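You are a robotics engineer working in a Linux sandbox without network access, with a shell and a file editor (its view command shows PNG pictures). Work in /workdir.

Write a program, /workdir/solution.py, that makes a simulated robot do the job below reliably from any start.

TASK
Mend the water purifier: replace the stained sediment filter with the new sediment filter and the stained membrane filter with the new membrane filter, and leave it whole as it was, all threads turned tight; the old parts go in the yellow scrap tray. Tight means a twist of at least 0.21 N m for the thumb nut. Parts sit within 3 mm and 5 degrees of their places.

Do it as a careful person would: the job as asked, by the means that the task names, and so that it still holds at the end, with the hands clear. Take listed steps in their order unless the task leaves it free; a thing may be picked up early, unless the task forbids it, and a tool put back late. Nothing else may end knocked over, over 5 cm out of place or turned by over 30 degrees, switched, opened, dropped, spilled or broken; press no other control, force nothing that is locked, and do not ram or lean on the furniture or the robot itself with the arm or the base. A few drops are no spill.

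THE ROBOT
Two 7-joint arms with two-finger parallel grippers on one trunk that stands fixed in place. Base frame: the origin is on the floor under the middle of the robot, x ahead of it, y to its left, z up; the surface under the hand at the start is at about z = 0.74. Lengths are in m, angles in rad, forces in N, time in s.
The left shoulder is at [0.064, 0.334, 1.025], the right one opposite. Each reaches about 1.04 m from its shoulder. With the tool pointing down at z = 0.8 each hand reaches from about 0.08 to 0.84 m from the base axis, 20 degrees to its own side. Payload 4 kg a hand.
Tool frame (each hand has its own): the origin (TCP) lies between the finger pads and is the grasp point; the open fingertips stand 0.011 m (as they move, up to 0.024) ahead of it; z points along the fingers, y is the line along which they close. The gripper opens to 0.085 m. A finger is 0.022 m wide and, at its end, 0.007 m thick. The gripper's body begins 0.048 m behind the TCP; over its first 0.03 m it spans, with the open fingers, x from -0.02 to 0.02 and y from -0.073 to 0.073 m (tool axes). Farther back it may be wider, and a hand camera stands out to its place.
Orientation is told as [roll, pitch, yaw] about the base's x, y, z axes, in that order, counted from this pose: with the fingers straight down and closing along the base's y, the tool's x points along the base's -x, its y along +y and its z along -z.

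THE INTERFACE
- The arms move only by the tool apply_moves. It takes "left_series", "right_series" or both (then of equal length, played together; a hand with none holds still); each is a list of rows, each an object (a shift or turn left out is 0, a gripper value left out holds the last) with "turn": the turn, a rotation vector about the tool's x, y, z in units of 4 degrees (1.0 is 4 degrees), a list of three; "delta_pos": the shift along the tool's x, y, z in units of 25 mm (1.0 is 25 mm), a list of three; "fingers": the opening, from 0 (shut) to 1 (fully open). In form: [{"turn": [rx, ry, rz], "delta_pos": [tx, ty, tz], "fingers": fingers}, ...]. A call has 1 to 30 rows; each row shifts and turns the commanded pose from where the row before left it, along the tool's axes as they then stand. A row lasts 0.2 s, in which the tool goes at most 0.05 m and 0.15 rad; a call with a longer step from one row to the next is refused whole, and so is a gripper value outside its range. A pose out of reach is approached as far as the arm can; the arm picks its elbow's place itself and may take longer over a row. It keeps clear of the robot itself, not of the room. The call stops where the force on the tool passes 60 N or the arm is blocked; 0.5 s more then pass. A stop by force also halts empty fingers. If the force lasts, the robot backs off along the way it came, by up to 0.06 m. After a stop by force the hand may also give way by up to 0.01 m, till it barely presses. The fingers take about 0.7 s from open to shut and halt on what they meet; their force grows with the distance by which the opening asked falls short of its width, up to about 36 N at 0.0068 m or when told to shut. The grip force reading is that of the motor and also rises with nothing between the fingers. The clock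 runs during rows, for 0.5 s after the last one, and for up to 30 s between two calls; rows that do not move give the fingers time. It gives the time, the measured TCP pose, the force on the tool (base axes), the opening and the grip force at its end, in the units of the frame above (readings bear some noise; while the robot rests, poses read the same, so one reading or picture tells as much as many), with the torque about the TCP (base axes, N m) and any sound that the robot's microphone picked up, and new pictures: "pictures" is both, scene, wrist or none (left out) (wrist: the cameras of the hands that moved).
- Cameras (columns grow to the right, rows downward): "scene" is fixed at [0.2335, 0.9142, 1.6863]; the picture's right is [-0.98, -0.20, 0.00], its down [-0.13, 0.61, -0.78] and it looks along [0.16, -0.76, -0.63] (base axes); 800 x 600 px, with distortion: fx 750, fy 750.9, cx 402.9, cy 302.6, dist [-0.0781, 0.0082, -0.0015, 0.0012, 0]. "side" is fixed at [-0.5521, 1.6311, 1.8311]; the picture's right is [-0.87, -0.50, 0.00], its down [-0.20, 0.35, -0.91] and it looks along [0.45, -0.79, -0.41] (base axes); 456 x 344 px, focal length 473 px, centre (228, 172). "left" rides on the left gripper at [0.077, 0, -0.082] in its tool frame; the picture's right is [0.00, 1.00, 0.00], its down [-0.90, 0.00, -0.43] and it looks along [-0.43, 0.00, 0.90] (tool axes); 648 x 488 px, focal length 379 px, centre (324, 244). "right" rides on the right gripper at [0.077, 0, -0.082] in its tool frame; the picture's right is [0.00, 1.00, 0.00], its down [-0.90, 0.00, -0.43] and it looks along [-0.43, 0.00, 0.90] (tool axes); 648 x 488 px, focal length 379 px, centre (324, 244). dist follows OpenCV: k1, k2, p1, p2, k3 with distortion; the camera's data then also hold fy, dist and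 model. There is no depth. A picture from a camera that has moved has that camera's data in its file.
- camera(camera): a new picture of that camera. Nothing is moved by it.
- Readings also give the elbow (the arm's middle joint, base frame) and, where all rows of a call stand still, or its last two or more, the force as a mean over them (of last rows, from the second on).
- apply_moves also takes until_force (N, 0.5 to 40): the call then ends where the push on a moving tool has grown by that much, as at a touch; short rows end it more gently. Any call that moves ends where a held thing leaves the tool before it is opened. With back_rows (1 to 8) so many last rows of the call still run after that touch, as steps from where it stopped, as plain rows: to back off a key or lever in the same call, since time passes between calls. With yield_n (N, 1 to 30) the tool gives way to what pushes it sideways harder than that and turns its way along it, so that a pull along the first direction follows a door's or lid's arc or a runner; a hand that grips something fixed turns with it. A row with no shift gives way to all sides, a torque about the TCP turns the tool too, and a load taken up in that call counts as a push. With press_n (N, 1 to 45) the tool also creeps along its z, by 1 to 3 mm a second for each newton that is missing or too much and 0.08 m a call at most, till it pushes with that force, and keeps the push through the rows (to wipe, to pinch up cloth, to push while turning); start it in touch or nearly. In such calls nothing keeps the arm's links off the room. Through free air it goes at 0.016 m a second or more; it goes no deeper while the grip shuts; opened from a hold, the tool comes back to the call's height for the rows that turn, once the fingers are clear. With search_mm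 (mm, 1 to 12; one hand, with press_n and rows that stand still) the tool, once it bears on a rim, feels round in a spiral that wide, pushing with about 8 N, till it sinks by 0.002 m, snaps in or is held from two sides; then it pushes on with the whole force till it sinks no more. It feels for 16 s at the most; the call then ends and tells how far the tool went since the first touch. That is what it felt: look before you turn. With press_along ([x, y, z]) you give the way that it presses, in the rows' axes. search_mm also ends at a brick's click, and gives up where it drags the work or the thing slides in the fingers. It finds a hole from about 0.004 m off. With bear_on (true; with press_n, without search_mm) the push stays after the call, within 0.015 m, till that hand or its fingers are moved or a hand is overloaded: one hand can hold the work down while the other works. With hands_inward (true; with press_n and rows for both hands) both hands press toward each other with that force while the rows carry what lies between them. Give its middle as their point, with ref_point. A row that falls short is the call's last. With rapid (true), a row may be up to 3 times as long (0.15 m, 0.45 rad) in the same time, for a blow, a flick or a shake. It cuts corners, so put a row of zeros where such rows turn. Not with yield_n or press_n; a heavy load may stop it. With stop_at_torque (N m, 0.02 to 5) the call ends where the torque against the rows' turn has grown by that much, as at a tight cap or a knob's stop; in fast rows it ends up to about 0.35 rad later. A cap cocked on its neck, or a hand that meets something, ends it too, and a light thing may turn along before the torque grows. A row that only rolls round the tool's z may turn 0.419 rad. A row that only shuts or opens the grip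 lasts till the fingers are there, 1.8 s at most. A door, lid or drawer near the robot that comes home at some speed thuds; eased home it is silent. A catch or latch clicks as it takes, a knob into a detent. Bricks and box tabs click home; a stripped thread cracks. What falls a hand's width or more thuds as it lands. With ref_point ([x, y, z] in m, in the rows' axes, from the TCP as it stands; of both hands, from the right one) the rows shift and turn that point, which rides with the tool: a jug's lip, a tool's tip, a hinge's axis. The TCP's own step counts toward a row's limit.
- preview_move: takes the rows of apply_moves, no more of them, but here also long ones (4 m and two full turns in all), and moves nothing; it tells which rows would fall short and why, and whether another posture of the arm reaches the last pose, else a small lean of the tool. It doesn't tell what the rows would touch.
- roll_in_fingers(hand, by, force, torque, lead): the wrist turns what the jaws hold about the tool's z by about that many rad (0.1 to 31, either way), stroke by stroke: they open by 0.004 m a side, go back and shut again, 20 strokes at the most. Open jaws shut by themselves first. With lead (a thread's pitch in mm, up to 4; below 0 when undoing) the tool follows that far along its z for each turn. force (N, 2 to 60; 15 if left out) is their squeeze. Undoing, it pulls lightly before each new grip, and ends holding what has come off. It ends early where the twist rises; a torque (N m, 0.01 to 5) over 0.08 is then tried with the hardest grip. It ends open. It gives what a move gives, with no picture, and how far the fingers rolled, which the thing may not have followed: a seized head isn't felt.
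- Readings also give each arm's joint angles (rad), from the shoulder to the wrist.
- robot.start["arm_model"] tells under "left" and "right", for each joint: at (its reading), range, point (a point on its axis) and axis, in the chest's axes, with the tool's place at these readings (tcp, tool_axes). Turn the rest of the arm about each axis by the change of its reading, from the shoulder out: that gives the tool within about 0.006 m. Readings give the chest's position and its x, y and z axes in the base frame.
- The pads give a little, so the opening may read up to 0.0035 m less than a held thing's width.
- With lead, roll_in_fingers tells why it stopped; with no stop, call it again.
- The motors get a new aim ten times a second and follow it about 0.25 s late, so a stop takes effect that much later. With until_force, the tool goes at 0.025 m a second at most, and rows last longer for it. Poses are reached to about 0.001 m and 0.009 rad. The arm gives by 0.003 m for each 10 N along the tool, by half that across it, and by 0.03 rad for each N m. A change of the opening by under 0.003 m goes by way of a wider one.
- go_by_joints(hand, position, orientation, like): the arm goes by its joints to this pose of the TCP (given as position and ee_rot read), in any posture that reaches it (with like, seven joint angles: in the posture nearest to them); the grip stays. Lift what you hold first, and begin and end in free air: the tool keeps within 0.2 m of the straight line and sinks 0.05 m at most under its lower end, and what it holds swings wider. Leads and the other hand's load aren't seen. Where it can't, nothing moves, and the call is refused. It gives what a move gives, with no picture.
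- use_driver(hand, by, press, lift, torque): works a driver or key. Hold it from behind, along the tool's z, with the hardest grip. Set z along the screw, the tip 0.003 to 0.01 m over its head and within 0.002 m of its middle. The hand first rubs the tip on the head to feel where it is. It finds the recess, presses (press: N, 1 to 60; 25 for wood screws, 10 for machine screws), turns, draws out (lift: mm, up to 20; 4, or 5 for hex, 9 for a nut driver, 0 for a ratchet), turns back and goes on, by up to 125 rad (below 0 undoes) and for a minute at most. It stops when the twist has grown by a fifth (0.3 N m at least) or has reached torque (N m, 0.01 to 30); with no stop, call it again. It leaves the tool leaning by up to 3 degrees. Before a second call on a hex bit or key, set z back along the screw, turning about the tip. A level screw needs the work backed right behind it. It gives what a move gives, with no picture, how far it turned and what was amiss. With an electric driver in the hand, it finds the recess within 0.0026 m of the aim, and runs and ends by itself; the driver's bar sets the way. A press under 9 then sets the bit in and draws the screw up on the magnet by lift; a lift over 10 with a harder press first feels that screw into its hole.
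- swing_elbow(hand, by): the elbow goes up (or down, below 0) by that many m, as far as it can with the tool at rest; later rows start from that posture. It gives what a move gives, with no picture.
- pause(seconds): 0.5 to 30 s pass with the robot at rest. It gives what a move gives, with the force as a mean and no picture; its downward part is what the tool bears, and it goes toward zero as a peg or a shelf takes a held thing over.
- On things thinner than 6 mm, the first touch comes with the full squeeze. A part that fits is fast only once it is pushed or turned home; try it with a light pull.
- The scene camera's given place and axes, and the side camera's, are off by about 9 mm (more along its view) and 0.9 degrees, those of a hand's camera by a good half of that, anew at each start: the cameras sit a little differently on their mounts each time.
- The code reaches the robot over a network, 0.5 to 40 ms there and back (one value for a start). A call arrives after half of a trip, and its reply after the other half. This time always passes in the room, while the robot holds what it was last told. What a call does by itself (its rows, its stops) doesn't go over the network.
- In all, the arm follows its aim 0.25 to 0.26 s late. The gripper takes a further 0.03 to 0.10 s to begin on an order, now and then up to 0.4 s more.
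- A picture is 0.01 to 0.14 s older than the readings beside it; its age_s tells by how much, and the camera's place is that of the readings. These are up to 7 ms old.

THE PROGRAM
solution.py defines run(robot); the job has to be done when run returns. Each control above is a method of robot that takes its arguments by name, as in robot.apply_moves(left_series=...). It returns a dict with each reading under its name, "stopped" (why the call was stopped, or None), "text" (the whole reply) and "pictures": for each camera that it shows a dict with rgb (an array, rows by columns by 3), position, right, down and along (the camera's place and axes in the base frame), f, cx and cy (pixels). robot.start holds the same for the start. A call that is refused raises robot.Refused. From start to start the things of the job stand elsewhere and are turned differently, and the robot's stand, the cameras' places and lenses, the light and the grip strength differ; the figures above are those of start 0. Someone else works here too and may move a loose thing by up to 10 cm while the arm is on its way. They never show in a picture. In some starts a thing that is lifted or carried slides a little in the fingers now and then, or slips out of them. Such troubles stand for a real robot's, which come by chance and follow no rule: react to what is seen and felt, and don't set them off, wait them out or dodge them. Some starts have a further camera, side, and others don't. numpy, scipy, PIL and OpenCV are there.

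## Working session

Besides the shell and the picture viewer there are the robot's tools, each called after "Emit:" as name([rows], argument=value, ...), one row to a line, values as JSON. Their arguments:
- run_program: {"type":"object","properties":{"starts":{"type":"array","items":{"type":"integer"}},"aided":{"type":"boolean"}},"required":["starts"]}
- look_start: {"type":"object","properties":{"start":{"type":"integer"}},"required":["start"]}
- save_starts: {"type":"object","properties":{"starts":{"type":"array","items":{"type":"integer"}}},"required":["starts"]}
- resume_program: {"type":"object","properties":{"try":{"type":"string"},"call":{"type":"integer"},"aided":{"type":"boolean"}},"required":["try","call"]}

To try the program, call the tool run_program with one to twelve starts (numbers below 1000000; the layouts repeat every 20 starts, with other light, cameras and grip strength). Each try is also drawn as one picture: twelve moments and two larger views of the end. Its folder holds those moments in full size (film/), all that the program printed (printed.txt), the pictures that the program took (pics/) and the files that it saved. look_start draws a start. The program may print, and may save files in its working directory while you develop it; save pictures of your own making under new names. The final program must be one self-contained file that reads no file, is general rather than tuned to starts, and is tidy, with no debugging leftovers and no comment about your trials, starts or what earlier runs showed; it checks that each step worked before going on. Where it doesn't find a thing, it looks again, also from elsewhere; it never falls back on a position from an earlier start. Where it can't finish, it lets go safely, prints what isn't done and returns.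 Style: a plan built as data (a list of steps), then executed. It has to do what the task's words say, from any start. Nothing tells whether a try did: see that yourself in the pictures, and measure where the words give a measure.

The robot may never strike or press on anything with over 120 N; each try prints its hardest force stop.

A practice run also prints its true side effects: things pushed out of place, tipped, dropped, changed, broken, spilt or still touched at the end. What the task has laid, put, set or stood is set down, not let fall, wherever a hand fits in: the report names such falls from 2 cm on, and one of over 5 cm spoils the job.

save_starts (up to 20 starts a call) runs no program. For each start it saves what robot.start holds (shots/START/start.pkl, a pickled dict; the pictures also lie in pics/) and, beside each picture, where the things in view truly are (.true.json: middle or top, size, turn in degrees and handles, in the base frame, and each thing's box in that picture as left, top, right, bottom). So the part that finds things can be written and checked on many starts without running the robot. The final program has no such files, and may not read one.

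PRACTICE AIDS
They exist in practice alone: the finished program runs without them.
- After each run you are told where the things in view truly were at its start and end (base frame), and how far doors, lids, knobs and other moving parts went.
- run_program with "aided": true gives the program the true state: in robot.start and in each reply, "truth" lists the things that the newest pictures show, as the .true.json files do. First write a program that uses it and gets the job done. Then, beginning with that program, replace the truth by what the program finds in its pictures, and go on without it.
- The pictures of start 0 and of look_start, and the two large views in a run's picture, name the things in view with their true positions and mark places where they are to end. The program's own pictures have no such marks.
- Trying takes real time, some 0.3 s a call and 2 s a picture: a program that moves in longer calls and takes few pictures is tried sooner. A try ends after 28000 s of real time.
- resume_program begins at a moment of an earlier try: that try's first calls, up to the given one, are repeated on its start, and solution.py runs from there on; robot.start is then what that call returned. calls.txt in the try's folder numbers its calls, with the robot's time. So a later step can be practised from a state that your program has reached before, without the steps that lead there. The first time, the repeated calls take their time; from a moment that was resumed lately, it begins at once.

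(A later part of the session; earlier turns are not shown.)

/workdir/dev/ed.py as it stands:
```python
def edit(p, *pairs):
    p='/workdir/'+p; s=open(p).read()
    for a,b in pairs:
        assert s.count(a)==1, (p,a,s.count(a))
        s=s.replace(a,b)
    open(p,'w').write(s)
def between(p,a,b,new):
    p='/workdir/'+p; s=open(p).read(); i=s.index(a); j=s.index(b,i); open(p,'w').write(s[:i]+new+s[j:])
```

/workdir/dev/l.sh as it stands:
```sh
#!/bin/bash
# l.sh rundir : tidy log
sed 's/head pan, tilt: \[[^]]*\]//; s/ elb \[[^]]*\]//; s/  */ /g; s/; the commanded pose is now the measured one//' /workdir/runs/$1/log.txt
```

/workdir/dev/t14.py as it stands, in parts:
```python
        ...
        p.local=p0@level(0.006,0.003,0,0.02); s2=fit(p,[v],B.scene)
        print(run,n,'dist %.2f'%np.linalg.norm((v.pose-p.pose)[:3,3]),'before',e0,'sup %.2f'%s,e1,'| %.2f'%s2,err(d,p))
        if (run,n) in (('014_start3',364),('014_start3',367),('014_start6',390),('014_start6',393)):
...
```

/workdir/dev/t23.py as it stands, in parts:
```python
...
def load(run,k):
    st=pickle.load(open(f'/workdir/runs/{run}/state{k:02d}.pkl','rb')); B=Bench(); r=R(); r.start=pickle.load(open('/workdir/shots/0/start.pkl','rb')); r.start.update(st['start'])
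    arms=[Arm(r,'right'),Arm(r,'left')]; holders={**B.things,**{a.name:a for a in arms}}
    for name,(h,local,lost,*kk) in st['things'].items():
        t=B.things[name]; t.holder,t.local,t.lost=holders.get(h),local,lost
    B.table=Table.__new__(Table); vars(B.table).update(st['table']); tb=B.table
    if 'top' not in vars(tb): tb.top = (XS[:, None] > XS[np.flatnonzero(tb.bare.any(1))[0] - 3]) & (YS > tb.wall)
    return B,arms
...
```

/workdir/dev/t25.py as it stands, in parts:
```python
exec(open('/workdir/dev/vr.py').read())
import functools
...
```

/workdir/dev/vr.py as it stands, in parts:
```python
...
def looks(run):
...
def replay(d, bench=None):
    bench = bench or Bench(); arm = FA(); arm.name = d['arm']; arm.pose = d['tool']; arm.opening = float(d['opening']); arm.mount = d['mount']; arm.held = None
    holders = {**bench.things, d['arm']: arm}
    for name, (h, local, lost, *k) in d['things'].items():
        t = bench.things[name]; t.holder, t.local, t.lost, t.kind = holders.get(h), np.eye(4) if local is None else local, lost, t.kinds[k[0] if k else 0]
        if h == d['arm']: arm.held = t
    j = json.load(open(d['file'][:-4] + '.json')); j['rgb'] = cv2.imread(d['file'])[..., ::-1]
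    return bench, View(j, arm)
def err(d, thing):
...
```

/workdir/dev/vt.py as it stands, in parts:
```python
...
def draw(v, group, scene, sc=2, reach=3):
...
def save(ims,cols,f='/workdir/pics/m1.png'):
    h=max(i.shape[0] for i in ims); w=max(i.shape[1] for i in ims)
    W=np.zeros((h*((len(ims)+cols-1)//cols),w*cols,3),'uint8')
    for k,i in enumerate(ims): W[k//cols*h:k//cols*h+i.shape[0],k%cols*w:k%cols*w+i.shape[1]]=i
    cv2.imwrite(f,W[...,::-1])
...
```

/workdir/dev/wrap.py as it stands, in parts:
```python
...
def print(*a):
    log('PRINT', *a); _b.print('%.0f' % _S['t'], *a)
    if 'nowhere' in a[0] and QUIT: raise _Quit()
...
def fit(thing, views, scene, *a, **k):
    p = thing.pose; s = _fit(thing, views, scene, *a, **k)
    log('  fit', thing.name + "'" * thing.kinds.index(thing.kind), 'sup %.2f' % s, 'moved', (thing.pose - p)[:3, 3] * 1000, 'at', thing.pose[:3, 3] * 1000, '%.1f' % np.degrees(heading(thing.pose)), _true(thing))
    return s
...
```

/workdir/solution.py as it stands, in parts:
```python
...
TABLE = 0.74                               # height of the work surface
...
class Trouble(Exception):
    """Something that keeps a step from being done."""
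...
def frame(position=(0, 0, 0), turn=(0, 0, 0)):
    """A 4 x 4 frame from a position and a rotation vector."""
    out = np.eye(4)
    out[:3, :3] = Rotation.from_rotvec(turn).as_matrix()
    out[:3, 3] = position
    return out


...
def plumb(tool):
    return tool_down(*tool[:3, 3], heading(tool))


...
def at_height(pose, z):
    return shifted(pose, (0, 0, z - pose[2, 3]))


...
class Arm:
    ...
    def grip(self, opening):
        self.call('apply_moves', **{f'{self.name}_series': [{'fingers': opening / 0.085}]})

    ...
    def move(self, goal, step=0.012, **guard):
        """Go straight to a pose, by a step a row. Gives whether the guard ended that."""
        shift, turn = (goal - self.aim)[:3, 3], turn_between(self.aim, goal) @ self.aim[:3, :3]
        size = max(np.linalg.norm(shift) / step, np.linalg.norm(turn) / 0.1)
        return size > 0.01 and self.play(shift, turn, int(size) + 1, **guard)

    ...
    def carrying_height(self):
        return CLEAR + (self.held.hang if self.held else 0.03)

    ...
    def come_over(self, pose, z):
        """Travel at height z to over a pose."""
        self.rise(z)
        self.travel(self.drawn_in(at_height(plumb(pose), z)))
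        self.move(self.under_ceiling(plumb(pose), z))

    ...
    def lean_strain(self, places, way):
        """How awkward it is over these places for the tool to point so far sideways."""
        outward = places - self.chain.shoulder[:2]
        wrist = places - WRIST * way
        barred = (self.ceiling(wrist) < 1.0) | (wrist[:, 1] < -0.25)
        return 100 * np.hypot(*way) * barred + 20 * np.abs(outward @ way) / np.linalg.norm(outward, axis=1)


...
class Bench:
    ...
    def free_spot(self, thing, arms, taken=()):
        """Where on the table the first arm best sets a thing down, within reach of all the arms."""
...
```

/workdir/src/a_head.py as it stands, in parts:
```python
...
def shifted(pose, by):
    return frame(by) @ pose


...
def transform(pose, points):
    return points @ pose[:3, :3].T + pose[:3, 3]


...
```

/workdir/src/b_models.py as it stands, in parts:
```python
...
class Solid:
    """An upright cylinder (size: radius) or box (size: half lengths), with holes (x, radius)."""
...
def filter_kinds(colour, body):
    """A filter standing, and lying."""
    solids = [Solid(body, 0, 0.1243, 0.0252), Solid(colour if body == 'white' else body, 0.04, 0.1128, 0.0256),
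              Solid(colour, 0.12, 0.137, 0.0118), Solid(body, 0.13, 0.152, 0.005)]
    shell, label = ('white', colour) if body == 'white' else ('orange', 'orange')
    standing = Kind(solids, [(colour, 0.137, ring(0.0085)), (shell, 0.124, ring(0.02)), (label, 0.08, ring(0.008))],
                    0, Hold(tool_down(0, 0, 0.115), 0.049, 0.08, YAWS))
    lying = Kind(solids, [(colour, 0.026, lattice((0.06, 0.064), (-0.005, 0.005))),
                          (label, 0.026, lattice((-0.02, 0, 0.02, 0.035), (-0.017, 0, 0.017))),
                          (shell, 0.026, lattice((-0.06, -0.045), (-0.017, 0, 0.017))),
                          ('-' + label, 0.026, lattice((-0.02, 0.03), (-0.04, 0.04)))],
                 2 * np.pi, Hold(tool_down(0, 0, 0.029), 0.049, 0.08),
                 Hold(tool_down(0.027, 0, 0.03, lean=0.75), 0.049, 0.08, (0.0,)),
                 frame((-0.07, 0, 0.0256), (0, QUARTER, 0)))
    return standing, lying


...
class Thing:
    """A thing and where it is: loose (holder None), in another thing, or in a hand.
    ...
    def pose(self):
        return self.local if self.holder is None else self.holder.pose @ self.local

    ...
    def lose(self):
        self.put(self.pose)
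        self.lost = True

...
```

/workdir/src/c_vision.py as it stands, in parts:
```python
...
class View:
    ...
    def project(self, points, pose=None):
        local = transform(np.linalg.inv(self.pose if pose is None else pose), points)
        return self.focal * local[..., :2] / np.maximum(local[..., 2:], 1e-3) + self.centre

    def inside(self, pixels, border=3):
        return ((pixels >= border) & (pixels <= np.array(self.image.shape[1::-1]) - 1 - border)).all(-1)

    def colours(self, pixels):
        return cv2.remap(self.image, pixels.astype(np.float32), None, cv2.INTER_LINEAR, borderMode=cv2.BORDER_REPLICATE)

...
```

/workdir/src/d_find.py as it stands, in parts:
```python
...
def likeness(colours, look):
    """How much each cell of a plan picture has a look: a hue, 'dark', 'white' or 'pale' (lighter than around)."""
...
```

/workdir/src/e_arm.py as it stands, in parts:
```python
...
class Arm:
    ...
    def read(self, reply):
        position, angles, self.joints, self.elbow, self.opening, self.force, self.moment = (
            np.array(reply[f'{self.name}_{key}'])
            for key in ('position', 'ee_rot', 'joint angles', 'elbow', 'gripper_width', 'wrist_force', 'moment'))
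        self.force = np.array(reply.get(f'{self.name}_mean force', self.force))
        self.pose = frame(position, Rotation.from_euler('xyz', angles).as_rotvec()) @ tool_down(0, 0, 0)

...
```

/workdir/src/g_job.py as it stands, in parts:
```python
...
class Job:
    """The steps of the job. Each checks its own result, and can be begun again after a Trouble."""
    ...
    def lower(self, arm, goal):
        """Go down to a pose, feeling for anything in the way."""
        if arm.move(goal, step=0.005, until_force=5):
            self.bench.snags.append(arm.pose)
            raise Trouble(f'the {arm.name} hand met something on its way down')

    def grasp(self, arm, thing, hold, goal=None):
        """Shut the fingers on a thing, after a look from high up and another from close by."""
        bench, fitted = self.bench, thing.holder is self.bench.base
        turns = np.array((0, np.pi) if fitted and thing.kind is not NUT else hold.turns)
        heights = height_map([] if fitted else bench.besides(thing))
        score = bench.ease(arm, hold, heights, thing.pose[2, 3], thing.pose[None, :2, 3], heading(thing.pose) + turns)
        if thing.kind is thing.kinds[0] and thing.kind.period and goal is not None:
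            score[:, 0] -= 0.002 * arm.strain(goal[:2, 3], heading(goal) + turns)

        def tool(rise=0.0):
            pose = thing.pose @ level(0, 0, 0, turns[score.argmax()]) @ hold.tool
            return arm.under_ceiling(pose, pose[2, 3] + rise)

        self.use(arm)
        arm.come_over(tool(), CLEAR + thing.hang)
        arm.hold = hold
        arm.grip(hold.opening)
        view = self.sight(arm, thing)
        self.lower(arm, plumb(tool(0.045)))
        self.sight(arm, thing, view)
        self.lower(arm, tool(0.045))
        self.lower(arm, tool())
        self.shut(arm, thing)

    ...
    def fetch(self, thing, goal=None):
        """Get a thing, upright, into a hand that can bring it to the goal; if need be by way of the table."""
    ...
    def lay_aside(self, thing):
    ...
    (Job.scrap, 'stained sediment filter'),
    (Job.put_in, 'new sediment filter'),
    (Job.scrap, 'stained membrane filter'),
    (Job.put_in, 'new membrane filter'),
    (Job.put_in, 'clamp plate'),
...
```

```bash
cd /workdir; dev/l.sh 024_start28 | grep -E '^ 113' | cut -c1-200 | head; sed -n '/def draw/,/def calibrated/p' dev/vt.py; cat > dev/t27.py <<'E'
exec(open('/workdir/dev/vr.py').read())
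L=looks('024_start28'); ims=[]
for n in (89,113):
    b,v=replay(L[n]); t=b.things['new sediment filter']
    ims.append(draw(v,[t],b.scene) if False else None)
    print(n, L[n]['file'], t.pose[:3,3], t.kinds.index(t.kind))
E
python3 dev/t27.py
```

```text
 113 312.3 LOOK left 
 113 312.3 fit new sediment filter' sup 0.16 moved [3.3 5.6 0. ] at [602.9 56.5 740. ] 59.3 err [ 1.9 4.7 -0.4] -89.7 tilt 90
 113 312.3 fit new sediment filter' sup 0.12 moved [5. 0.4 0. ] at [624. 92.4 740. ] -120.7 err [16.9 30.3 -0.4] -89.7 tilt 90
 113 312.3 fit new sediment filter' sup 0.15 moved [ 7.7 -8.2 0. ] at [602.7 56.8 740. ] 57.0 err [ 1.9 4.9 -0.4] 88.0 tilt 90
 113 312.3 fit new sediment filter' sup 0.09 moved [-3.2 3.9 0. ] at [564.8 68.9 740. ] -1.0 err [-33.2 11.8 -0.4] 30.0 tilt 90
 113 312.3 fit new sediment filter' sup 0.11 moved [-3.3 6.3 -0. ] at [630.7 119.3 740. ] -97.3 err [25.9 56.3 -0.4] -66.3 tilt 90
 113 312.3 PRINT drop: the new sediment filter is not where it was
def draw(v, group, scene, sc=2, reach=3):
    im=(255*(v.image/1.15).clip(0,1)**0.8).astype('uint8'); im=cv2.resize(im,None,fx=sc,fy=sc,interpolation=cv2.INTER_CUBIC)
    p,n,st=v.expected_edges(group,scene)
    if len(p):
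        px=v.project(p); f,c=v.found_edges(p,n,st,reach,group[0].kind.faint)
        for a,b,cc in zip(px,f,c):
            ok=cc>0.5 and np.linalg.norm(a-b)<1.5
            cv2.circle(im,tuple(np.round((a+.5)*sc-.5).astype(int)),1,(0,255,0) if ok else (255,0,0),-1)
    return im
def save(ims,cols,f='/workdir/pics/m1.png'):
    h=max(i.shape[0] for i in ims); w=max(i.shape[1] for i in ims)
    W=np.zeros((h*((len(ims)+cols-1)//cols),w*cols,3),'uint8')
    for k,i in enumerate(ims): W[k//cols*h:k//cols*h+i.shape[0],k%cols*w:k%cols*w+i.shape[1]]=i
    cv2.imwrite(f,W[...,::-1])
def calibrated(s):
89 /workdir/runs/024_start28/pics/113_left.png [0.6 0.  0.7] 1
113 /workdir/runs/024_start28/pics/141_left.png [0.6 0.1 0.7] 1
```

```bash
cd /workdir; cat > dev/t27.py <<'E'
exec(open('/workdir/dev/vr.py').read())
L=looks('024_start28'); ims=[]
for n in (89,113):
    b,v=replay(L[n]); t=b.things['new sediment filter']
    ims.append(draw(v,[t],b.scene,sc=1))
save(ims,2)
E
python3 dev/t27.py
```

```text
(no output)
```

View /workdir/pics/m1.png

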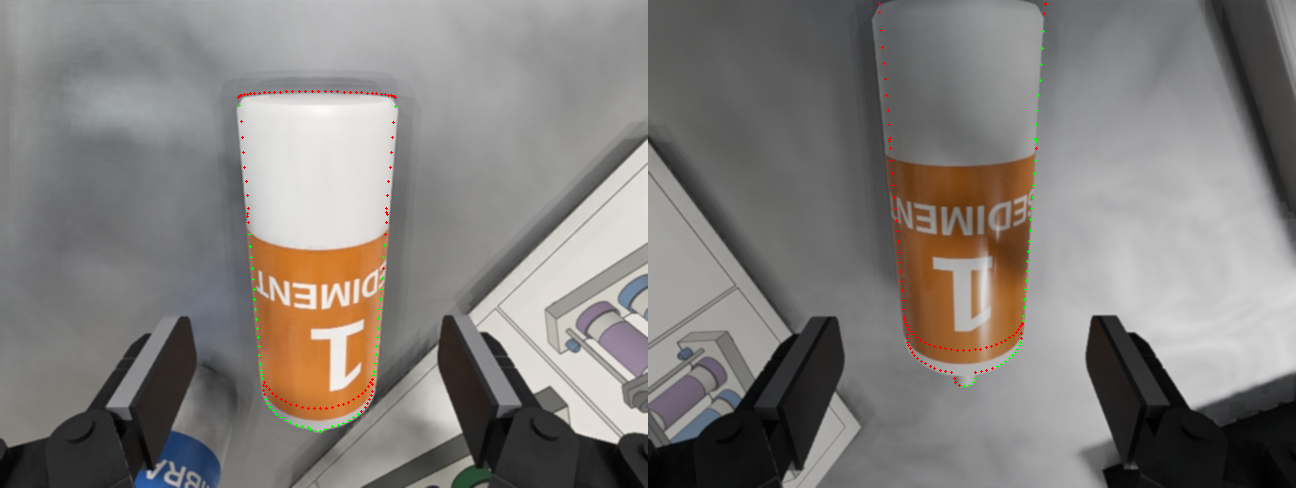

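```bash
cd /workdir; cat > dev/t27.py <<'E'
exec(open('/workdir/dev/vr.py').read())
for run in ('024_start28','024_start33'):
  L=looks(run)
  for n,d in L.items():
    b,v=replay(d); t=b.things['new sediment filter']
    if t.kind is t.kinds[0] or t.lost or t.holder: continue
    e=err(d,t)
    if not np.abs(e).max()<8: continue
    t.local=shifted(t.local,-e/1000)
    zs=np.arange(-0.01,0.16,0.00025)
    P=transform(t.body,np.c_[np.full(len(zs),-0.0252),0*zs,zs]); px=v.project(P)
    if not v.inside(px).all(): continue
    cols=np.max([likeness(v.colours(v.project(transform(t.body,np.c_[np.full(len(zs),-0.0252*np.cos(a)),0*zs+0.0252*np.sin(a),zs]))[None]),'orange')[0] for a in (-0.4,-0.2,0,0.2,0.4)],0)
    on=cols>0.5; ed=zs[1:][on[1:]!=on[:-1]]
    print(run,n,'dist %.2f'%np.linalg.norm((v.pose-t.pose)[:3,3]),ed*1000)
E
python3 dev/t27.py | head -40
```

```text
024_start28 73 dist 0.50 [ 45.  120.5 127.  132. ]
024_start28 85 dist 0.40 [ 42.3 118.3 125.5 132.5]
024_start28 105 dist 0.43 [ 40.8  55.   59.3 115.8 123.3 131. ]
024_start28 109 dist 0.42 [ 40.8  55.3  59.5 116.  123.8 132. ]
024_start28 133 dist 0.43 [ 40.3  55.   59.  115.5 123.  130.5]
024_start28 137 dist 0.18 [ 42.5 118.5]
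024_start28 157 dist 0.43 [ 41.   55.3  59.8 116.3 124.  131.3]
024_start28 161 dist 0.18 [ 42.5 118.3]
024_start28 181 dist 0.43 [ 40.5  55.   59.5 115.8 123.5 131. ]
024_start28 185 dist 0.18 [ 42.8 118.5]
024_start28 205 dist 0.43 [ 40.8  55.   59.5 115.8 123.5 130.8]
024_start28 209 dist 0.18 [ 42.8 118.8]
024_start28 229 dist 0.43 [ 40.8  55.3  59.5 116.  123.5 131. ]
024_start28 233 dist 0.18 [ 42.5 118.5]
024_start28 253 dist 0.43 [ 40.8  55.   59.5 116.  123.5 131. ]
024_start28 257 dist 0.18 [ 42.5 118.3]
024_start33 84 dist 0.42 [ 42.5 118.  126.3 133.5]
024_start33 88 dist 0.17 [ 43.3  57.3  58.   64.3  65.5 120.5]
024_start33 104 dist 0.42 [ 42.8 118.3 126.5 133.5]
024_start33 108 dist 0.17 [ 42.8  57.   57.8  64.   65.8 120.5]
024_start33 124 dist 0.42 [ 42.8 118.3 126.3 133.5]
024_start33 128 dist 0.17 [ 43.   57.3  57.8  64.   65.5 120.5]
024_start33 144 dist 0.42 [ 42.5  62.5  62.8 118.  126.3 133.3]
024_start33 148 dist 0.17 [ 43.   57.   57.8  61.8  62.   64.   65.3 120.3]
024_start33 164 dist 0.42 [ 43.  118.5 126.5 134. ]
024_start33 168 dist 0.17 [ 43.3  57.3  57.8  64.3  65.5 120.5]
024_start33 197 dist 0.42 [ 42.8  62.3  63.  118.3 126.3 133.5]
024_start33 201 dist 0.17 [ 43.   57.   57.8  64.   64.8 120.3]
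024_start33 217 dist 0.42 [ 42.5  61.8  63.  118.  126.3 133.3]
024_start33 221 dist 0.18 [ 43.   57.3  57.8  64.   65.  120.5]
```

```bash
cd /workdir; cat > dev/t28.py <<'E'
exec(open('/workdir/dev/vr.py').read())
import os
def models(colour):
    tail=[Solid(colour, 0.12, 0.137, 0.0118), Solid('white', 0.13, 0.152, 0.005)]
    return dict(old=[Solid('white', 0, 0.1243, 0.0252), Solid(colour, 0.04, 0.1128, 0.0256)]+tail,
      a=[Solid('white', 0, 0.1243, 0.0252), Solid(colour, 0.0425, 0.1185, 0.0256)]+tail,
      b=[Solid('white', 0, 0.0425, 0.0252), Solid(colour, 0.0425, 0.1185, 0.0252), Solid('white', 0.1185, 0.1243, 0.0252)]+tail,
      c=[Solid('white', 0.002, 0.0425, 0.025), Solid(colour, 0.0425, 0.1185, 0.025), Solid('white', 0.1185, 0.124, 0.025)]+tail)
R={}
rng=np.random.default_rng(0)
for run in sorted(os.listdir('/workdir/runs')):
  if run[:3] not in ('022','023','024'): continue
  L=looks(run)
  for n,d in L.items():
    if 'file' not in d or not d['truth']: continue
    for name,colour in (('new sediment filter','orange'),('new membrane filter','blue')):
      h,local,lost,*k=d['things'][name]
      if h or lost or local is None or np.hypot(*(local[:2,3]-d['tool'][:2,3]))>0.04: continue
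      try: b,v=replay(d)
      except Exception as e: print(run,n,e); continue
      t=b.things[name]
      if not np.abs(err(d,t)).max()<8: continue
      start=shifted(t.local,(*rng.normal(0,0.001,2),0)); kind=t.kind
      for m,solids in models(colour).items():
        t.kind=replace(kind,solids=solids); t.local=start
        s=fit(t,[v],b.scene)
        R.setdefault((kind.period>0,bool(d['tool'][2,3]>0.95),m),[]).append((s,np.hypot(*err(d,t)[:2])))
for k in sorted(R):
    a=np.array(R[k]); print('lying' if k[0] else 'stand','far' if k[1] else 'near',k[2],len(a),'sup min %.2f mean %.2f'%(a[:,0].min(),a[:,0].mean()),'err mean %.2f max %.2f'%(a[:,1].mean(),a[:,1].max()))
E
time OMP_NUM_THREADS=1 python3 dev/t28.py | tail -30
```

```text
stand near a 36 sup min 0.47 mean 0.70 err mean 0.67 max 1.55
stand near b 36 sup min 0.42 mean 0.68 err mean 1.53 max 2.98
stand near c 36 sup min 0.42 mean 0.61 err mean 1.73 max 3.19
stand near old 36 sup min 0.47 mean 0.68 err mean 0.64 max 1.29
stand far a 41 sup min 0.61 mean 0.80 err mean 0.63 max 1.67
stand far b 41 sup min 0.36 mean 0.75 err mean 1.07 max 2.45
stand far c 41 sup min 0.35 mean 0.71 err mean 1.31 max 2.67
stand far old 41 sup min 0.60 mean 0.81 err mean 0.63 max 1.62
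lying near a 15 sup min 0.26 mean 0.37 err mean 1.35 max 2.33
lying near b 15 sup min 0.33 mean 0.38 err mean 1.27 max 2.15
lying near c 15 sup min 0.30 mean 0.37 err mean 1.44 max 2.42
lying near old 15 sup min 0.12 mean 0.24 err mean 4.27 max 7.81
lying far a 16 sup min 0.53 mean 0.65 err mean 1.21 max 1.81
lying far b 16 sup min 0.57 mean 0.71 err mean 1.31 max 2.15
lying far c 16 sup min 0.58 mean 0.68 err mean 1.44 max 2.64
lying far old 16 sup min 0.54 mean 0.62 err mean 1.25 max 1.80
real	1m4.638s
user	1m3.804s
sys	0m0.358s
```

```bash
cd /workdir; sed 's/head pan, tilt: \[[^]]*\]//; s/  */ /g' runs/024_start22/log.txt | grep -v ' fit ' | sed -n '18,50p' | cut -c1-260; python3 - <<'E'
import pickle
s=pickle.load(open('/workdir/runs/024_start22/state01.pkl','rb')); print(s['table']['wall'])
E
```

```text
 23 47.7 r joints [ 418.3 -63.8 1070.2] rot [-0.003, 0.0, -1.855] F [0.7, 0.2, 0.3] M [0.0, 0.02, 0.02] w 0.0854 elb [ 14 -19 142]
 25 48.7 LOOK right 
 26 54.2 r joints [ 417.8 -64. 1069.7] rot [-0.002, 0.0, 2.828] F [0.4, -0.8, 0.2] M [-0.01, -0.02, 0.01] w 0.0854 elb [ 13 -19 142]
 28 55.2 LOOK right 
 28 55.2 STEP 1 drop new sediment filter 1 0.02 (0, 0.5, 0) cpu 37
 29 86.0 r rows1 [ 418.8 -64.2 1075. ] rot [-0.002, 0.0, 2.828] F [-0.6, -0.1, 0.8] M [0.01, -0.01, 0.02] w 0.0854 elb [ 13 -20 142]
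 30 94.6 r joints [ 584.5 -53.8 1075. ] rot [-0.002, -0.002, -0.789] F [0.4, -0.1, 0.6] M [-0.01, -0.01, 0.01] w 0.0854 elb [ 30 -17 134]
 31 95.5 r grip [ 584.5 -53.8 1075. ] rot [-0.002, -0.002, -0.789] F [-0.1, 0.2, 0.2] M [0.02, -0.02, 0.02] w 0.0803 elb [ 30 -17 134]
 33 96.6 LOOK right 
 34 103.3 r rows30 until_force=5 [584.4 -53.8 927.7] rot [-0.002, -0.002, -0.789] F [0.0, -0.5, -0.4] M [0.03, 0.01, 0.0] w 0.08 elb [ 30 -16 132]
 35 105.0 r rows6 until_force=5 [584.7 -53.9 898.2] rot [-0.002, -0.002, -0.789] F [0.6, 0.5, -0.2] M [0.01, 0.04, 0.01] w 0.08 elb [ 31 -15 132]
 37 106.0 LOOK right 
 38 107.2 r rows1 until_force=5 [584.8 -54. 898.5] rot [-0.002, -0.002, -0.789] F [0.1, 0.3, 0.0] M [0.0, 0.0, 0.01] w 0.08 elb [ 30 -15 132]
 39 109.7 r rows10 until_force=5 [584.4 -53.7 854. ] rot [-0.002, -0.002, -0.789] F [0.0, 0.6, 0.1] M [0.0, -0.02, -0.04] w 0.0801 elb [ 32 -14 130]
 40 111.4 r grip [584. -53.6 854.2] rot [0.0, -0.002, -0.789] F [-0.6, -0.1, 0.5] M [-0.02, 0.02, -0.01] w 0.0516 elb [ 31 -14 130]
 41 113.3 r rows7 until_force=12 [585. -54.4 884.2] rot [0.0, -0.002, -0.789] F [-0.2, -0.6, -1.8] M [0.04, 0.01, 0.03] w 0.0516 elb [ 31 -15 131]
 42 115.5 r rows8 [ 584.4 -54. 1074. ] rot [-0.002, 0.0, -0.789] F [0.0, 0.9, -3.2] M [-0.03, 0.07, -0.02] w 0.0516 elb [ 30 -17 133]
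 43 117.4 r joints [ 616.5 -197.5 1074.5] rot [-0.003, -0.002, -1.323] F [0.3, -0.1, -2.5] M [0.02, 0.0, -0.04] w 0.0516 elb [ 31 -22 135]
 44 119.7 r joints [ 649.4 -340.3 1075. ] rot [0.0, 0.001, -1.831] F [0.4, -0.1, -1.8] M [0.03, 0.0, 0.03] w 0.0516 elb [ 36 -24 130]
 45 121.5 r rows6 [ 651. -322.2 1078.7] rot [0.014, 0.431, -1.791] F [0.7, 2.1, -4.6] M [-0.24, 0.0, -0.02] w 0.0516 elb [ 36 -29 132] the right forearm leant on something, up to 47 N stopped in row 6 (right hand): the arm was blocked; the commanded pose is no
 45 121.5 PRINT drop: stopped in row 6 (right hand): the arm was blocked; the commanded pose is now the measured one
 46 123.1 r rows5 [ 652.2 -325. 1080.7] rot [0.0, 0.002, -1.799] F [1.2, -0.3, -1.1] M [0.08, 0.02, -0.04] w 0.0516 elb [ 36 -23 130] the right forearm leant on something, up to 18 N
 47 124.4 r joints [ 648.6 -340.8 1074.8] rot [0.002, 0.003, -1.829] F [0.2, 0.5, -1.8] M [0.01, -0.01, -0.05] w 0.0516 elb [ 36 -24 130]
 48 126.1 r rows6 [ 649.7 -338.2 1076.1] rot [0.002, 0.373, -1.826] F [0.7, -0.6, -1.5] M [-0.02, 0.04, -0.03] w 0.0516 elb [ 36 -29 132] the right forearm leant on something, up to 29 N stopped in row 6 (right hand): the arm was blocked; the commanded pose is
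 48 126.1 PRINT drop: stopped in row 6 (right hand): the arm was blocked; the commanded pose is now the measured one
 49 127.4 r rows4 [ 650.2 -339.4 1075.5] rot [0.0, -0.007, -1.831] F [-0.2, -0.7, -2.6] M [0.03, 0.01, 0.0] w 0.0516 elb [ 36 -24 130] the right forearm leant on something, up to 6 N
 50 128.7 r joints [ 649. -340.4 1075.1] rot [0.0, -0.004, -1.831] F [0.0, 0.3, -2.5] M [-0.01, 0.0, -0.01] w 0.0516 elb [ 37 -24 130]
 51 130.4 r rows6 [ 650.3 -332.8 1077.9] rot [0.012, 0.394, -1.814] F [1.0, 0.9, -1.0] M [-0.21, 0.06, 0.06] w 0.0516 elb [ 35 -28 132] the right forearm leant on something, up to 31 N stopped in row 6 (right hand): the arm was blocked (forearm on something ou
 51 130.4 PRINT drop: stopped in row 6 (right hand): the arm was blocked (forearm on something outside); the commanded pose is now the measured one
 52 131.8 r rows4 [ 651. -333.8 1078.1] rot [-0.004, 0.0, -1.822] F [-0.5, 0.0, -1.4] M [-0.01, 0.03, 0.01] w 0.0516 elb [ 37 -24 130] the right forearm leant on something, up to 7 N
 53 133.0 r joints [ 649.1 -340.1 1075. ] rot [0.0, -0.004, -1.834] F [0.2, 0.3, -0.8] M [0.01, -0.01, -0.01] w 0.0516 elb [ 36 -24 130]
 54 134.7 r rows6 [ 650.4 -337.9 1075.9] rot [0.004, 0.374, -1.818] F [0.0, 0.1, -1.4] M [-0.11, 0.05, 0.0] w 0.0516 elb [ 36 -28 132] the right forearm leant on something, up to 23 N stopped in row 6 (right hand): the arm was blocked (forearm on something out
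 54 134.7 PRINT drop: stopped in row 6 (right hand): the arm was blocked (forearm on something outside); the commanded pose is now the measured one
-0.48399999999999976
```

```bash
cd /workdir; python3 - <<'E'
exec(open('dev/ed.py').read())
edit('src/b_models.py',("else body, 0.04, 0.1128, 0.0256)","else body, 0.0425, 0.1185, 0.0256)"))
edit('src/g_job.py',("self.lower(arm, plumb(tool(0.045)))","self.lower(arm, plumb(tool(0.045 if thing.kind is thing.kinds[0] else 0.1)))"))
E
cat > dev/x5.py <<'E'
_done = set()
def drop(self, thing, key, height, tilt):
    """tilt: about the tool's axes, with the sign that takes the wrist toward y = -0.1"""
    if key in _done: return self.lay_aside(thing)
    arm = self.fetch(thing); kind = thing.kind
    big = Thing(thing.name, [replace(kind, solids=[Solid('white', 0, 0.1, 0.07 if 'filter' in thing.name else 0.05)])])
    try: spot = self.bench.free_spot(big, [arm])
    except Trouble: spot = self.bench.free_spot(thing, [arm])
    tool = spot @ np.linalg.inv(thing.local); arm.come_over(tool, arm.carrying_height())
    opts = [arm.aim @ frame(turn=s * np.array(tilt)) for s in (1, -1)]
    arm.move(min(opts, key=lambda p: arm.lean_strain(p[None, :2, 3], p[:2, 2])[0] + abs(p[1, 3] - 0.31 * p[1, 2] + 0.1)))
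    arm.move(at_height(arm.aim, min(arm.aim[2, 3], TABLE + thing.hang + height)))
    _done.add(key); arm.held = None; thing.lose(); arm.grip(0.085)
    raise Trouble('dropped on purpose')
E
cat > dev/x6.py <<'E'
PLAN = [(Job.survey,), (drop, 'new sediment filter', 1, 0.02, (0, 0.4, 0)), (drop, 'first pipe', 2, 0.08, (0.8, 0, 0)),
        (Job.unscrew, 'first nut'), (drop, 'first nut', 3, 0.15, (0, 0.7, 0)), (Job.withdraw,)]
E
dev/build.sh dev; cat dev/x5.py dev/x6.py >> solution.py
```

```text
1572 solution.py
```

Emit:
run_program(starts=[22,28,33], aided=true)

```text
start 22: the program ran to its end; ended at 1453 s after 483 calls; force stops 0; side effects: none; picture: runs/025_start22/film.png
truly, at the start (base frame, m): purifier base middle [0.42, -0.061, 0.829], turned -86.0 degrees; sediment filter middle [0.584, -0.053, 0.816], turned -85.0 degrees; carbon filter middle [0.417, -0.023, 0.846], turned -86.0 degrees; membrane filter middle [0.607, 0.123, 0.816], turned -86.0 degrees; polishing filter middle [0.429, -0.175, 0.846], turned -86.0 degrees; clamp plate middle [0.42, -0.061, 0.912], turned -86.0 degrees; link pipe middle [0.414, 0.014, 0.923], turned -86.0 degrees; link pipe middle [0.426, -0.137, 0.923], turned -86.0 degrees; thumb nut middle [0.407, 0.098, 0.914], turned -86.0 degrees; thumb nut middle [0.432, -0.221, 0.914], turned -86.0 degrees; stained sediment filter middle [0.411, 0.052, 0.846], turned -86.0 degrees; stained membrane filter middle [0.423, -0.099, 0.846], turned -86.0 degrees; scrap top [0.434, -0.374, 0.744], turned -99.0 degrees; yellow scrap tray middle [0.434, -0.374, 0.762], turned -99.0 degrees; yellow spark button middle [0.38, 0.295, 0.753], turned -90.0 degrees; blue lock grip middle [0.475, 0.29, 0.752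], turned -90.0 degrees
truly, at the end (base frame, m): purifier base middle [0.42, -0.061, 0.829], turned -86.0 degrees; sediment filter middle [0.666, -0.385, 0.816], turned -144.0 degrees; carbon filter middle [0.417, -0.023, 0.846], turned -86.0 degrees; membrane filter middle [0.607, 0.123, 0.816], turned -86.0 degrees; polishing filter middle [0.429, -0.175, 0.846], turned -86.0 degrees; clamp plate middle [0.42, -0.061, 0.912], turned -86.0 degrees; link pipe middle [0.626, -0.284, 0.749], turned -10.0 degrees; link pipe middle [0.426, -0.137, 0.923], turned -86.0 degrees; thumb nut middle [0.407, 0.098, 0.914], turned -86.0 degrees; thumb nut middle [0.432, -0.221, 0.914], turned -86.0 degrees; stained sediment filter middle [0.411, 0.052, 0.846], turned -86.0 degrees; stained membrane filter middle [0.423, -0.099, 0.846], turned -86.0 degrees; scrap top [0.434, -0.374, 0.744], turned -99.0 degrees; orange gas can middle [0.46, 0.425, 0.805], turned -90.0 degrees; green battery middle [0.405, 0.36, 0.765], turned -90.0 degrees; gas knob middle [0.365, 0.425, 0.749], turned -20.0 degrees
110 drop: dropped on purpose
178 drop: dropped on purpose
266 drop: the first pipe is not where it was
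379 drop: the right hand met something on its way down
526 drop: the first pipe is not where it was
715 drop: the first pipe is not where it was
977 drop: the first pipe is not where it was set down
1161 drop: the first pipe is not where it was
1439 drop: the first pipe is not where it was set down
1453 Not done: drop first pipe 2 0.08 (0.8, 0, 0); unscrew first nut; drop first nut 3 0.15 (0, 0.7, 0); withdraw

start 28: the program ran to its end; ended at 790 s after 312 calls; force stops 0; side effects: none; picture: runs/025_start28/film.png
truly, at the start (base frame, m): purifier base middle [0.432, -0.001, 0.829], turned -87.0 degrees; sediment filter middle [0.273, 0.015, 0.816], turned 71.0 degrees; carbon filter middle [0.429, 0.037, 0.846], turned -87.0 degrees; membrane filter middle [0.598, -0.089, 0.816], turned 170.0 degrees; polishing filter middle [0.438, -0.115, 0.846], turned -87.0 degrees; clamp plate middle [0.432, -0.001, 0.912], turned -87.0 degrees; link pipe middle [0.427, 0.075, 0.923], turned -87.0 degrees; link pipe middle [0.436, -0.077, 0.923], turned -87.0 degrees; thumb nut middle [0.422, 0.159, 0.914], turned -87.0 degrees; thumb nut middle [0.441, -0.161, 0.914], turned -87.0 degrees; stained sediment filter middle [0.425, 0.113, 0.846], turned -87.0 degrees; stained membrane filter middle [0.434, -0.039, 0.846], turned -87.0 degrees; scrap top [0.48, -0.36, 0.744], turned -100.0 degrees; blue lock grip middle [0.425, 0.29, 0.752], turned -90.0 degrees; yellow spark button middle [0.33, 0.295, 0.753], turned -90.0 degrees; black can cover middle [0.55, 0.305, 0.762], turned -90.0 degrees
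truly, at the end (base frame, m): purifier base middle [0.432, -0.001, 0.829], turned -87.0 degrees; sediment filter middle [0.626, 0.037, 0.816], turned 117.0 degrees; carbon filter middle [0.429, 0.037, 0.846], turned -87.0 degrees; membrane filter middle [0.598, -0.089, 0.816], turned 170.0 degrees; polishing filter middle [0.438, -0.115, 0.846], turned -87.0 degrees; clamp plate middle [0.432, -0.001, 0.912], turned -87.0 degrees; link pipe middle [0.702, -0.381, 0.755], turned -154.0 degrees; link pipe middle [0.436, -0.077, 0.923], turned -87.0 degrees; thumb nut middle [-0.124, -0.192, 0.055], turned -152.0 degrees; thumb nut middle [0.441, -0.161, 0.914], turned -87.0 degrees; stained sediment filter middle [0.425, 0.113, 0.846], turned -87.0 degrees; stained membrane filter middle [0.434, -0.039, 0.846], turned -87.0 degrees; scrap top [0.48, -0.36, 0.744], turned -100.0 degrees; orange gas can middle [0.41, 0.425, 0.805], turned -90.0 degrees; green battery middle [0.355, 0.36, 0.765], turned -90.0 degrees; pot support middle [0.333, 0.535, 0.764], turned 0.0 degrees
110 drop: dropped on purpose
220 drop: dropped on purpose
406 drop: dropped on purpose
476 drop: the first nut is not where it was
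548 drop: the first nut is not where it was
615 drop: the fingers did not get hold of the first nut
672 drop: the fingers did not get hold of the first nut
716 drop: the first nut is not where it was
790 The purifier is mended.

start 33: the program ran to its end; ended at 878 s after 341 calls; force stops 0; side effects: wp link0 on the floor; picture: runs/025_start33/film.png
truly, at the start (base frame, m): purifier base middle [0.506, -0.091, 0.829], turned -88.0 degrees; sediment filter middle [0.469, 0.184, 0.816], turned 13.0 degrees; carbon filter middle [0.505, -0.053, 0.846], turned -88.0 degrees; membrane filter middle [0.337, -0.007, 0.816], turned -155.0 degrees; polishing filter middle [0.509, -0.205, 0.846], turned -88.0 degrees; clamp plate middle [0.506, -0.091, 0.912], turned -88.0 degrees; link pipe middle [0.504, -0.015, 0.923], turned -88.0 degrees; link pipe middle [0.508, -0.167, 0.923], turned -88.0 degrees; thumb nut middle [0.502, 0.069, 0.914], turned -88.0 degrees; thumb nut middle [0.511, -0.251, 0.914], turned -88.0 degrees; stained sediment filter middle [0.503, 0.023, 0.846], turned -88.0 degrees; stained membrane filter middle [0.507, -0.129, 0.846], turned -88.0 degrees; scrap top [0.559, -0.372, 0.744], turned -93.0 degrees; yellow scrap tray middle [0.559, -0.372, 0.762], turned -93.0 degrees
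truly, at the end (base frame, m): purifier base middle [0.506, -0.091, 0.829], turned -88.0 degrees; sediment filter middle [0.692, 0.147, 0.816], turned -8.0 degrees; carbon filter middle [0.506, -0.053, 0.846], turned -88.0 degrees; membrane filter middle [0.337, -0.007, 0.816], turned -155.0 degrees; polishing filter middle [0.509, -0.205, 0.846], turned -88.0 degrees; clamp plate middle [0.507, -0.091, 0.912], turned -89.0 degrees; link pipe middle [0.227, -0.253, 0.009], turned 179.0 degrees; link pipe middle [0.509, -0.166, 0.923], turned -89.0 degrees; thumb nut middle [0.294, 0.397, 0.749], turned -53.0 degrees; thumb nut middle [0.511, -0.251, 0.914], turned -88.0 degrees; stained sediment filter middle [0.504, 0.024, 0.846], turned -91.0 degrees; stained membrane filter middle [0.508, -0.128, 0.846], turned -89.0 degrees; scrap top [0.559, -0.372, 0.744], turned -93.0 degrees; orange gas can middle [0.41, 0.425, 0.805], turned -90.0 degrees; green battery middle [0.355, 0.36, 0.765], turned -90.0 degrees; yellow spark button middle [0.33, 0.295, 0.753], turned -90.0 degrees
144 drop: dropped on purpose
221 drop: dropped on purpose
304 drop: the first pipe is not where it was
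582 drop: dropped on purpose
655 drop: the first nut is not where it was
704 drop: the fingers did not get hold of the first nut
748 drop: the right hand met something on its way down
758 drop: the first nut is not where it was
794 drop: the first nut is not where it was
835 drop: the first nut is not where it was
870 drop: the first nut is not where it was
878 Not done: drop first nut 3 0.15 (0, 0.7, 0); withdraw
```

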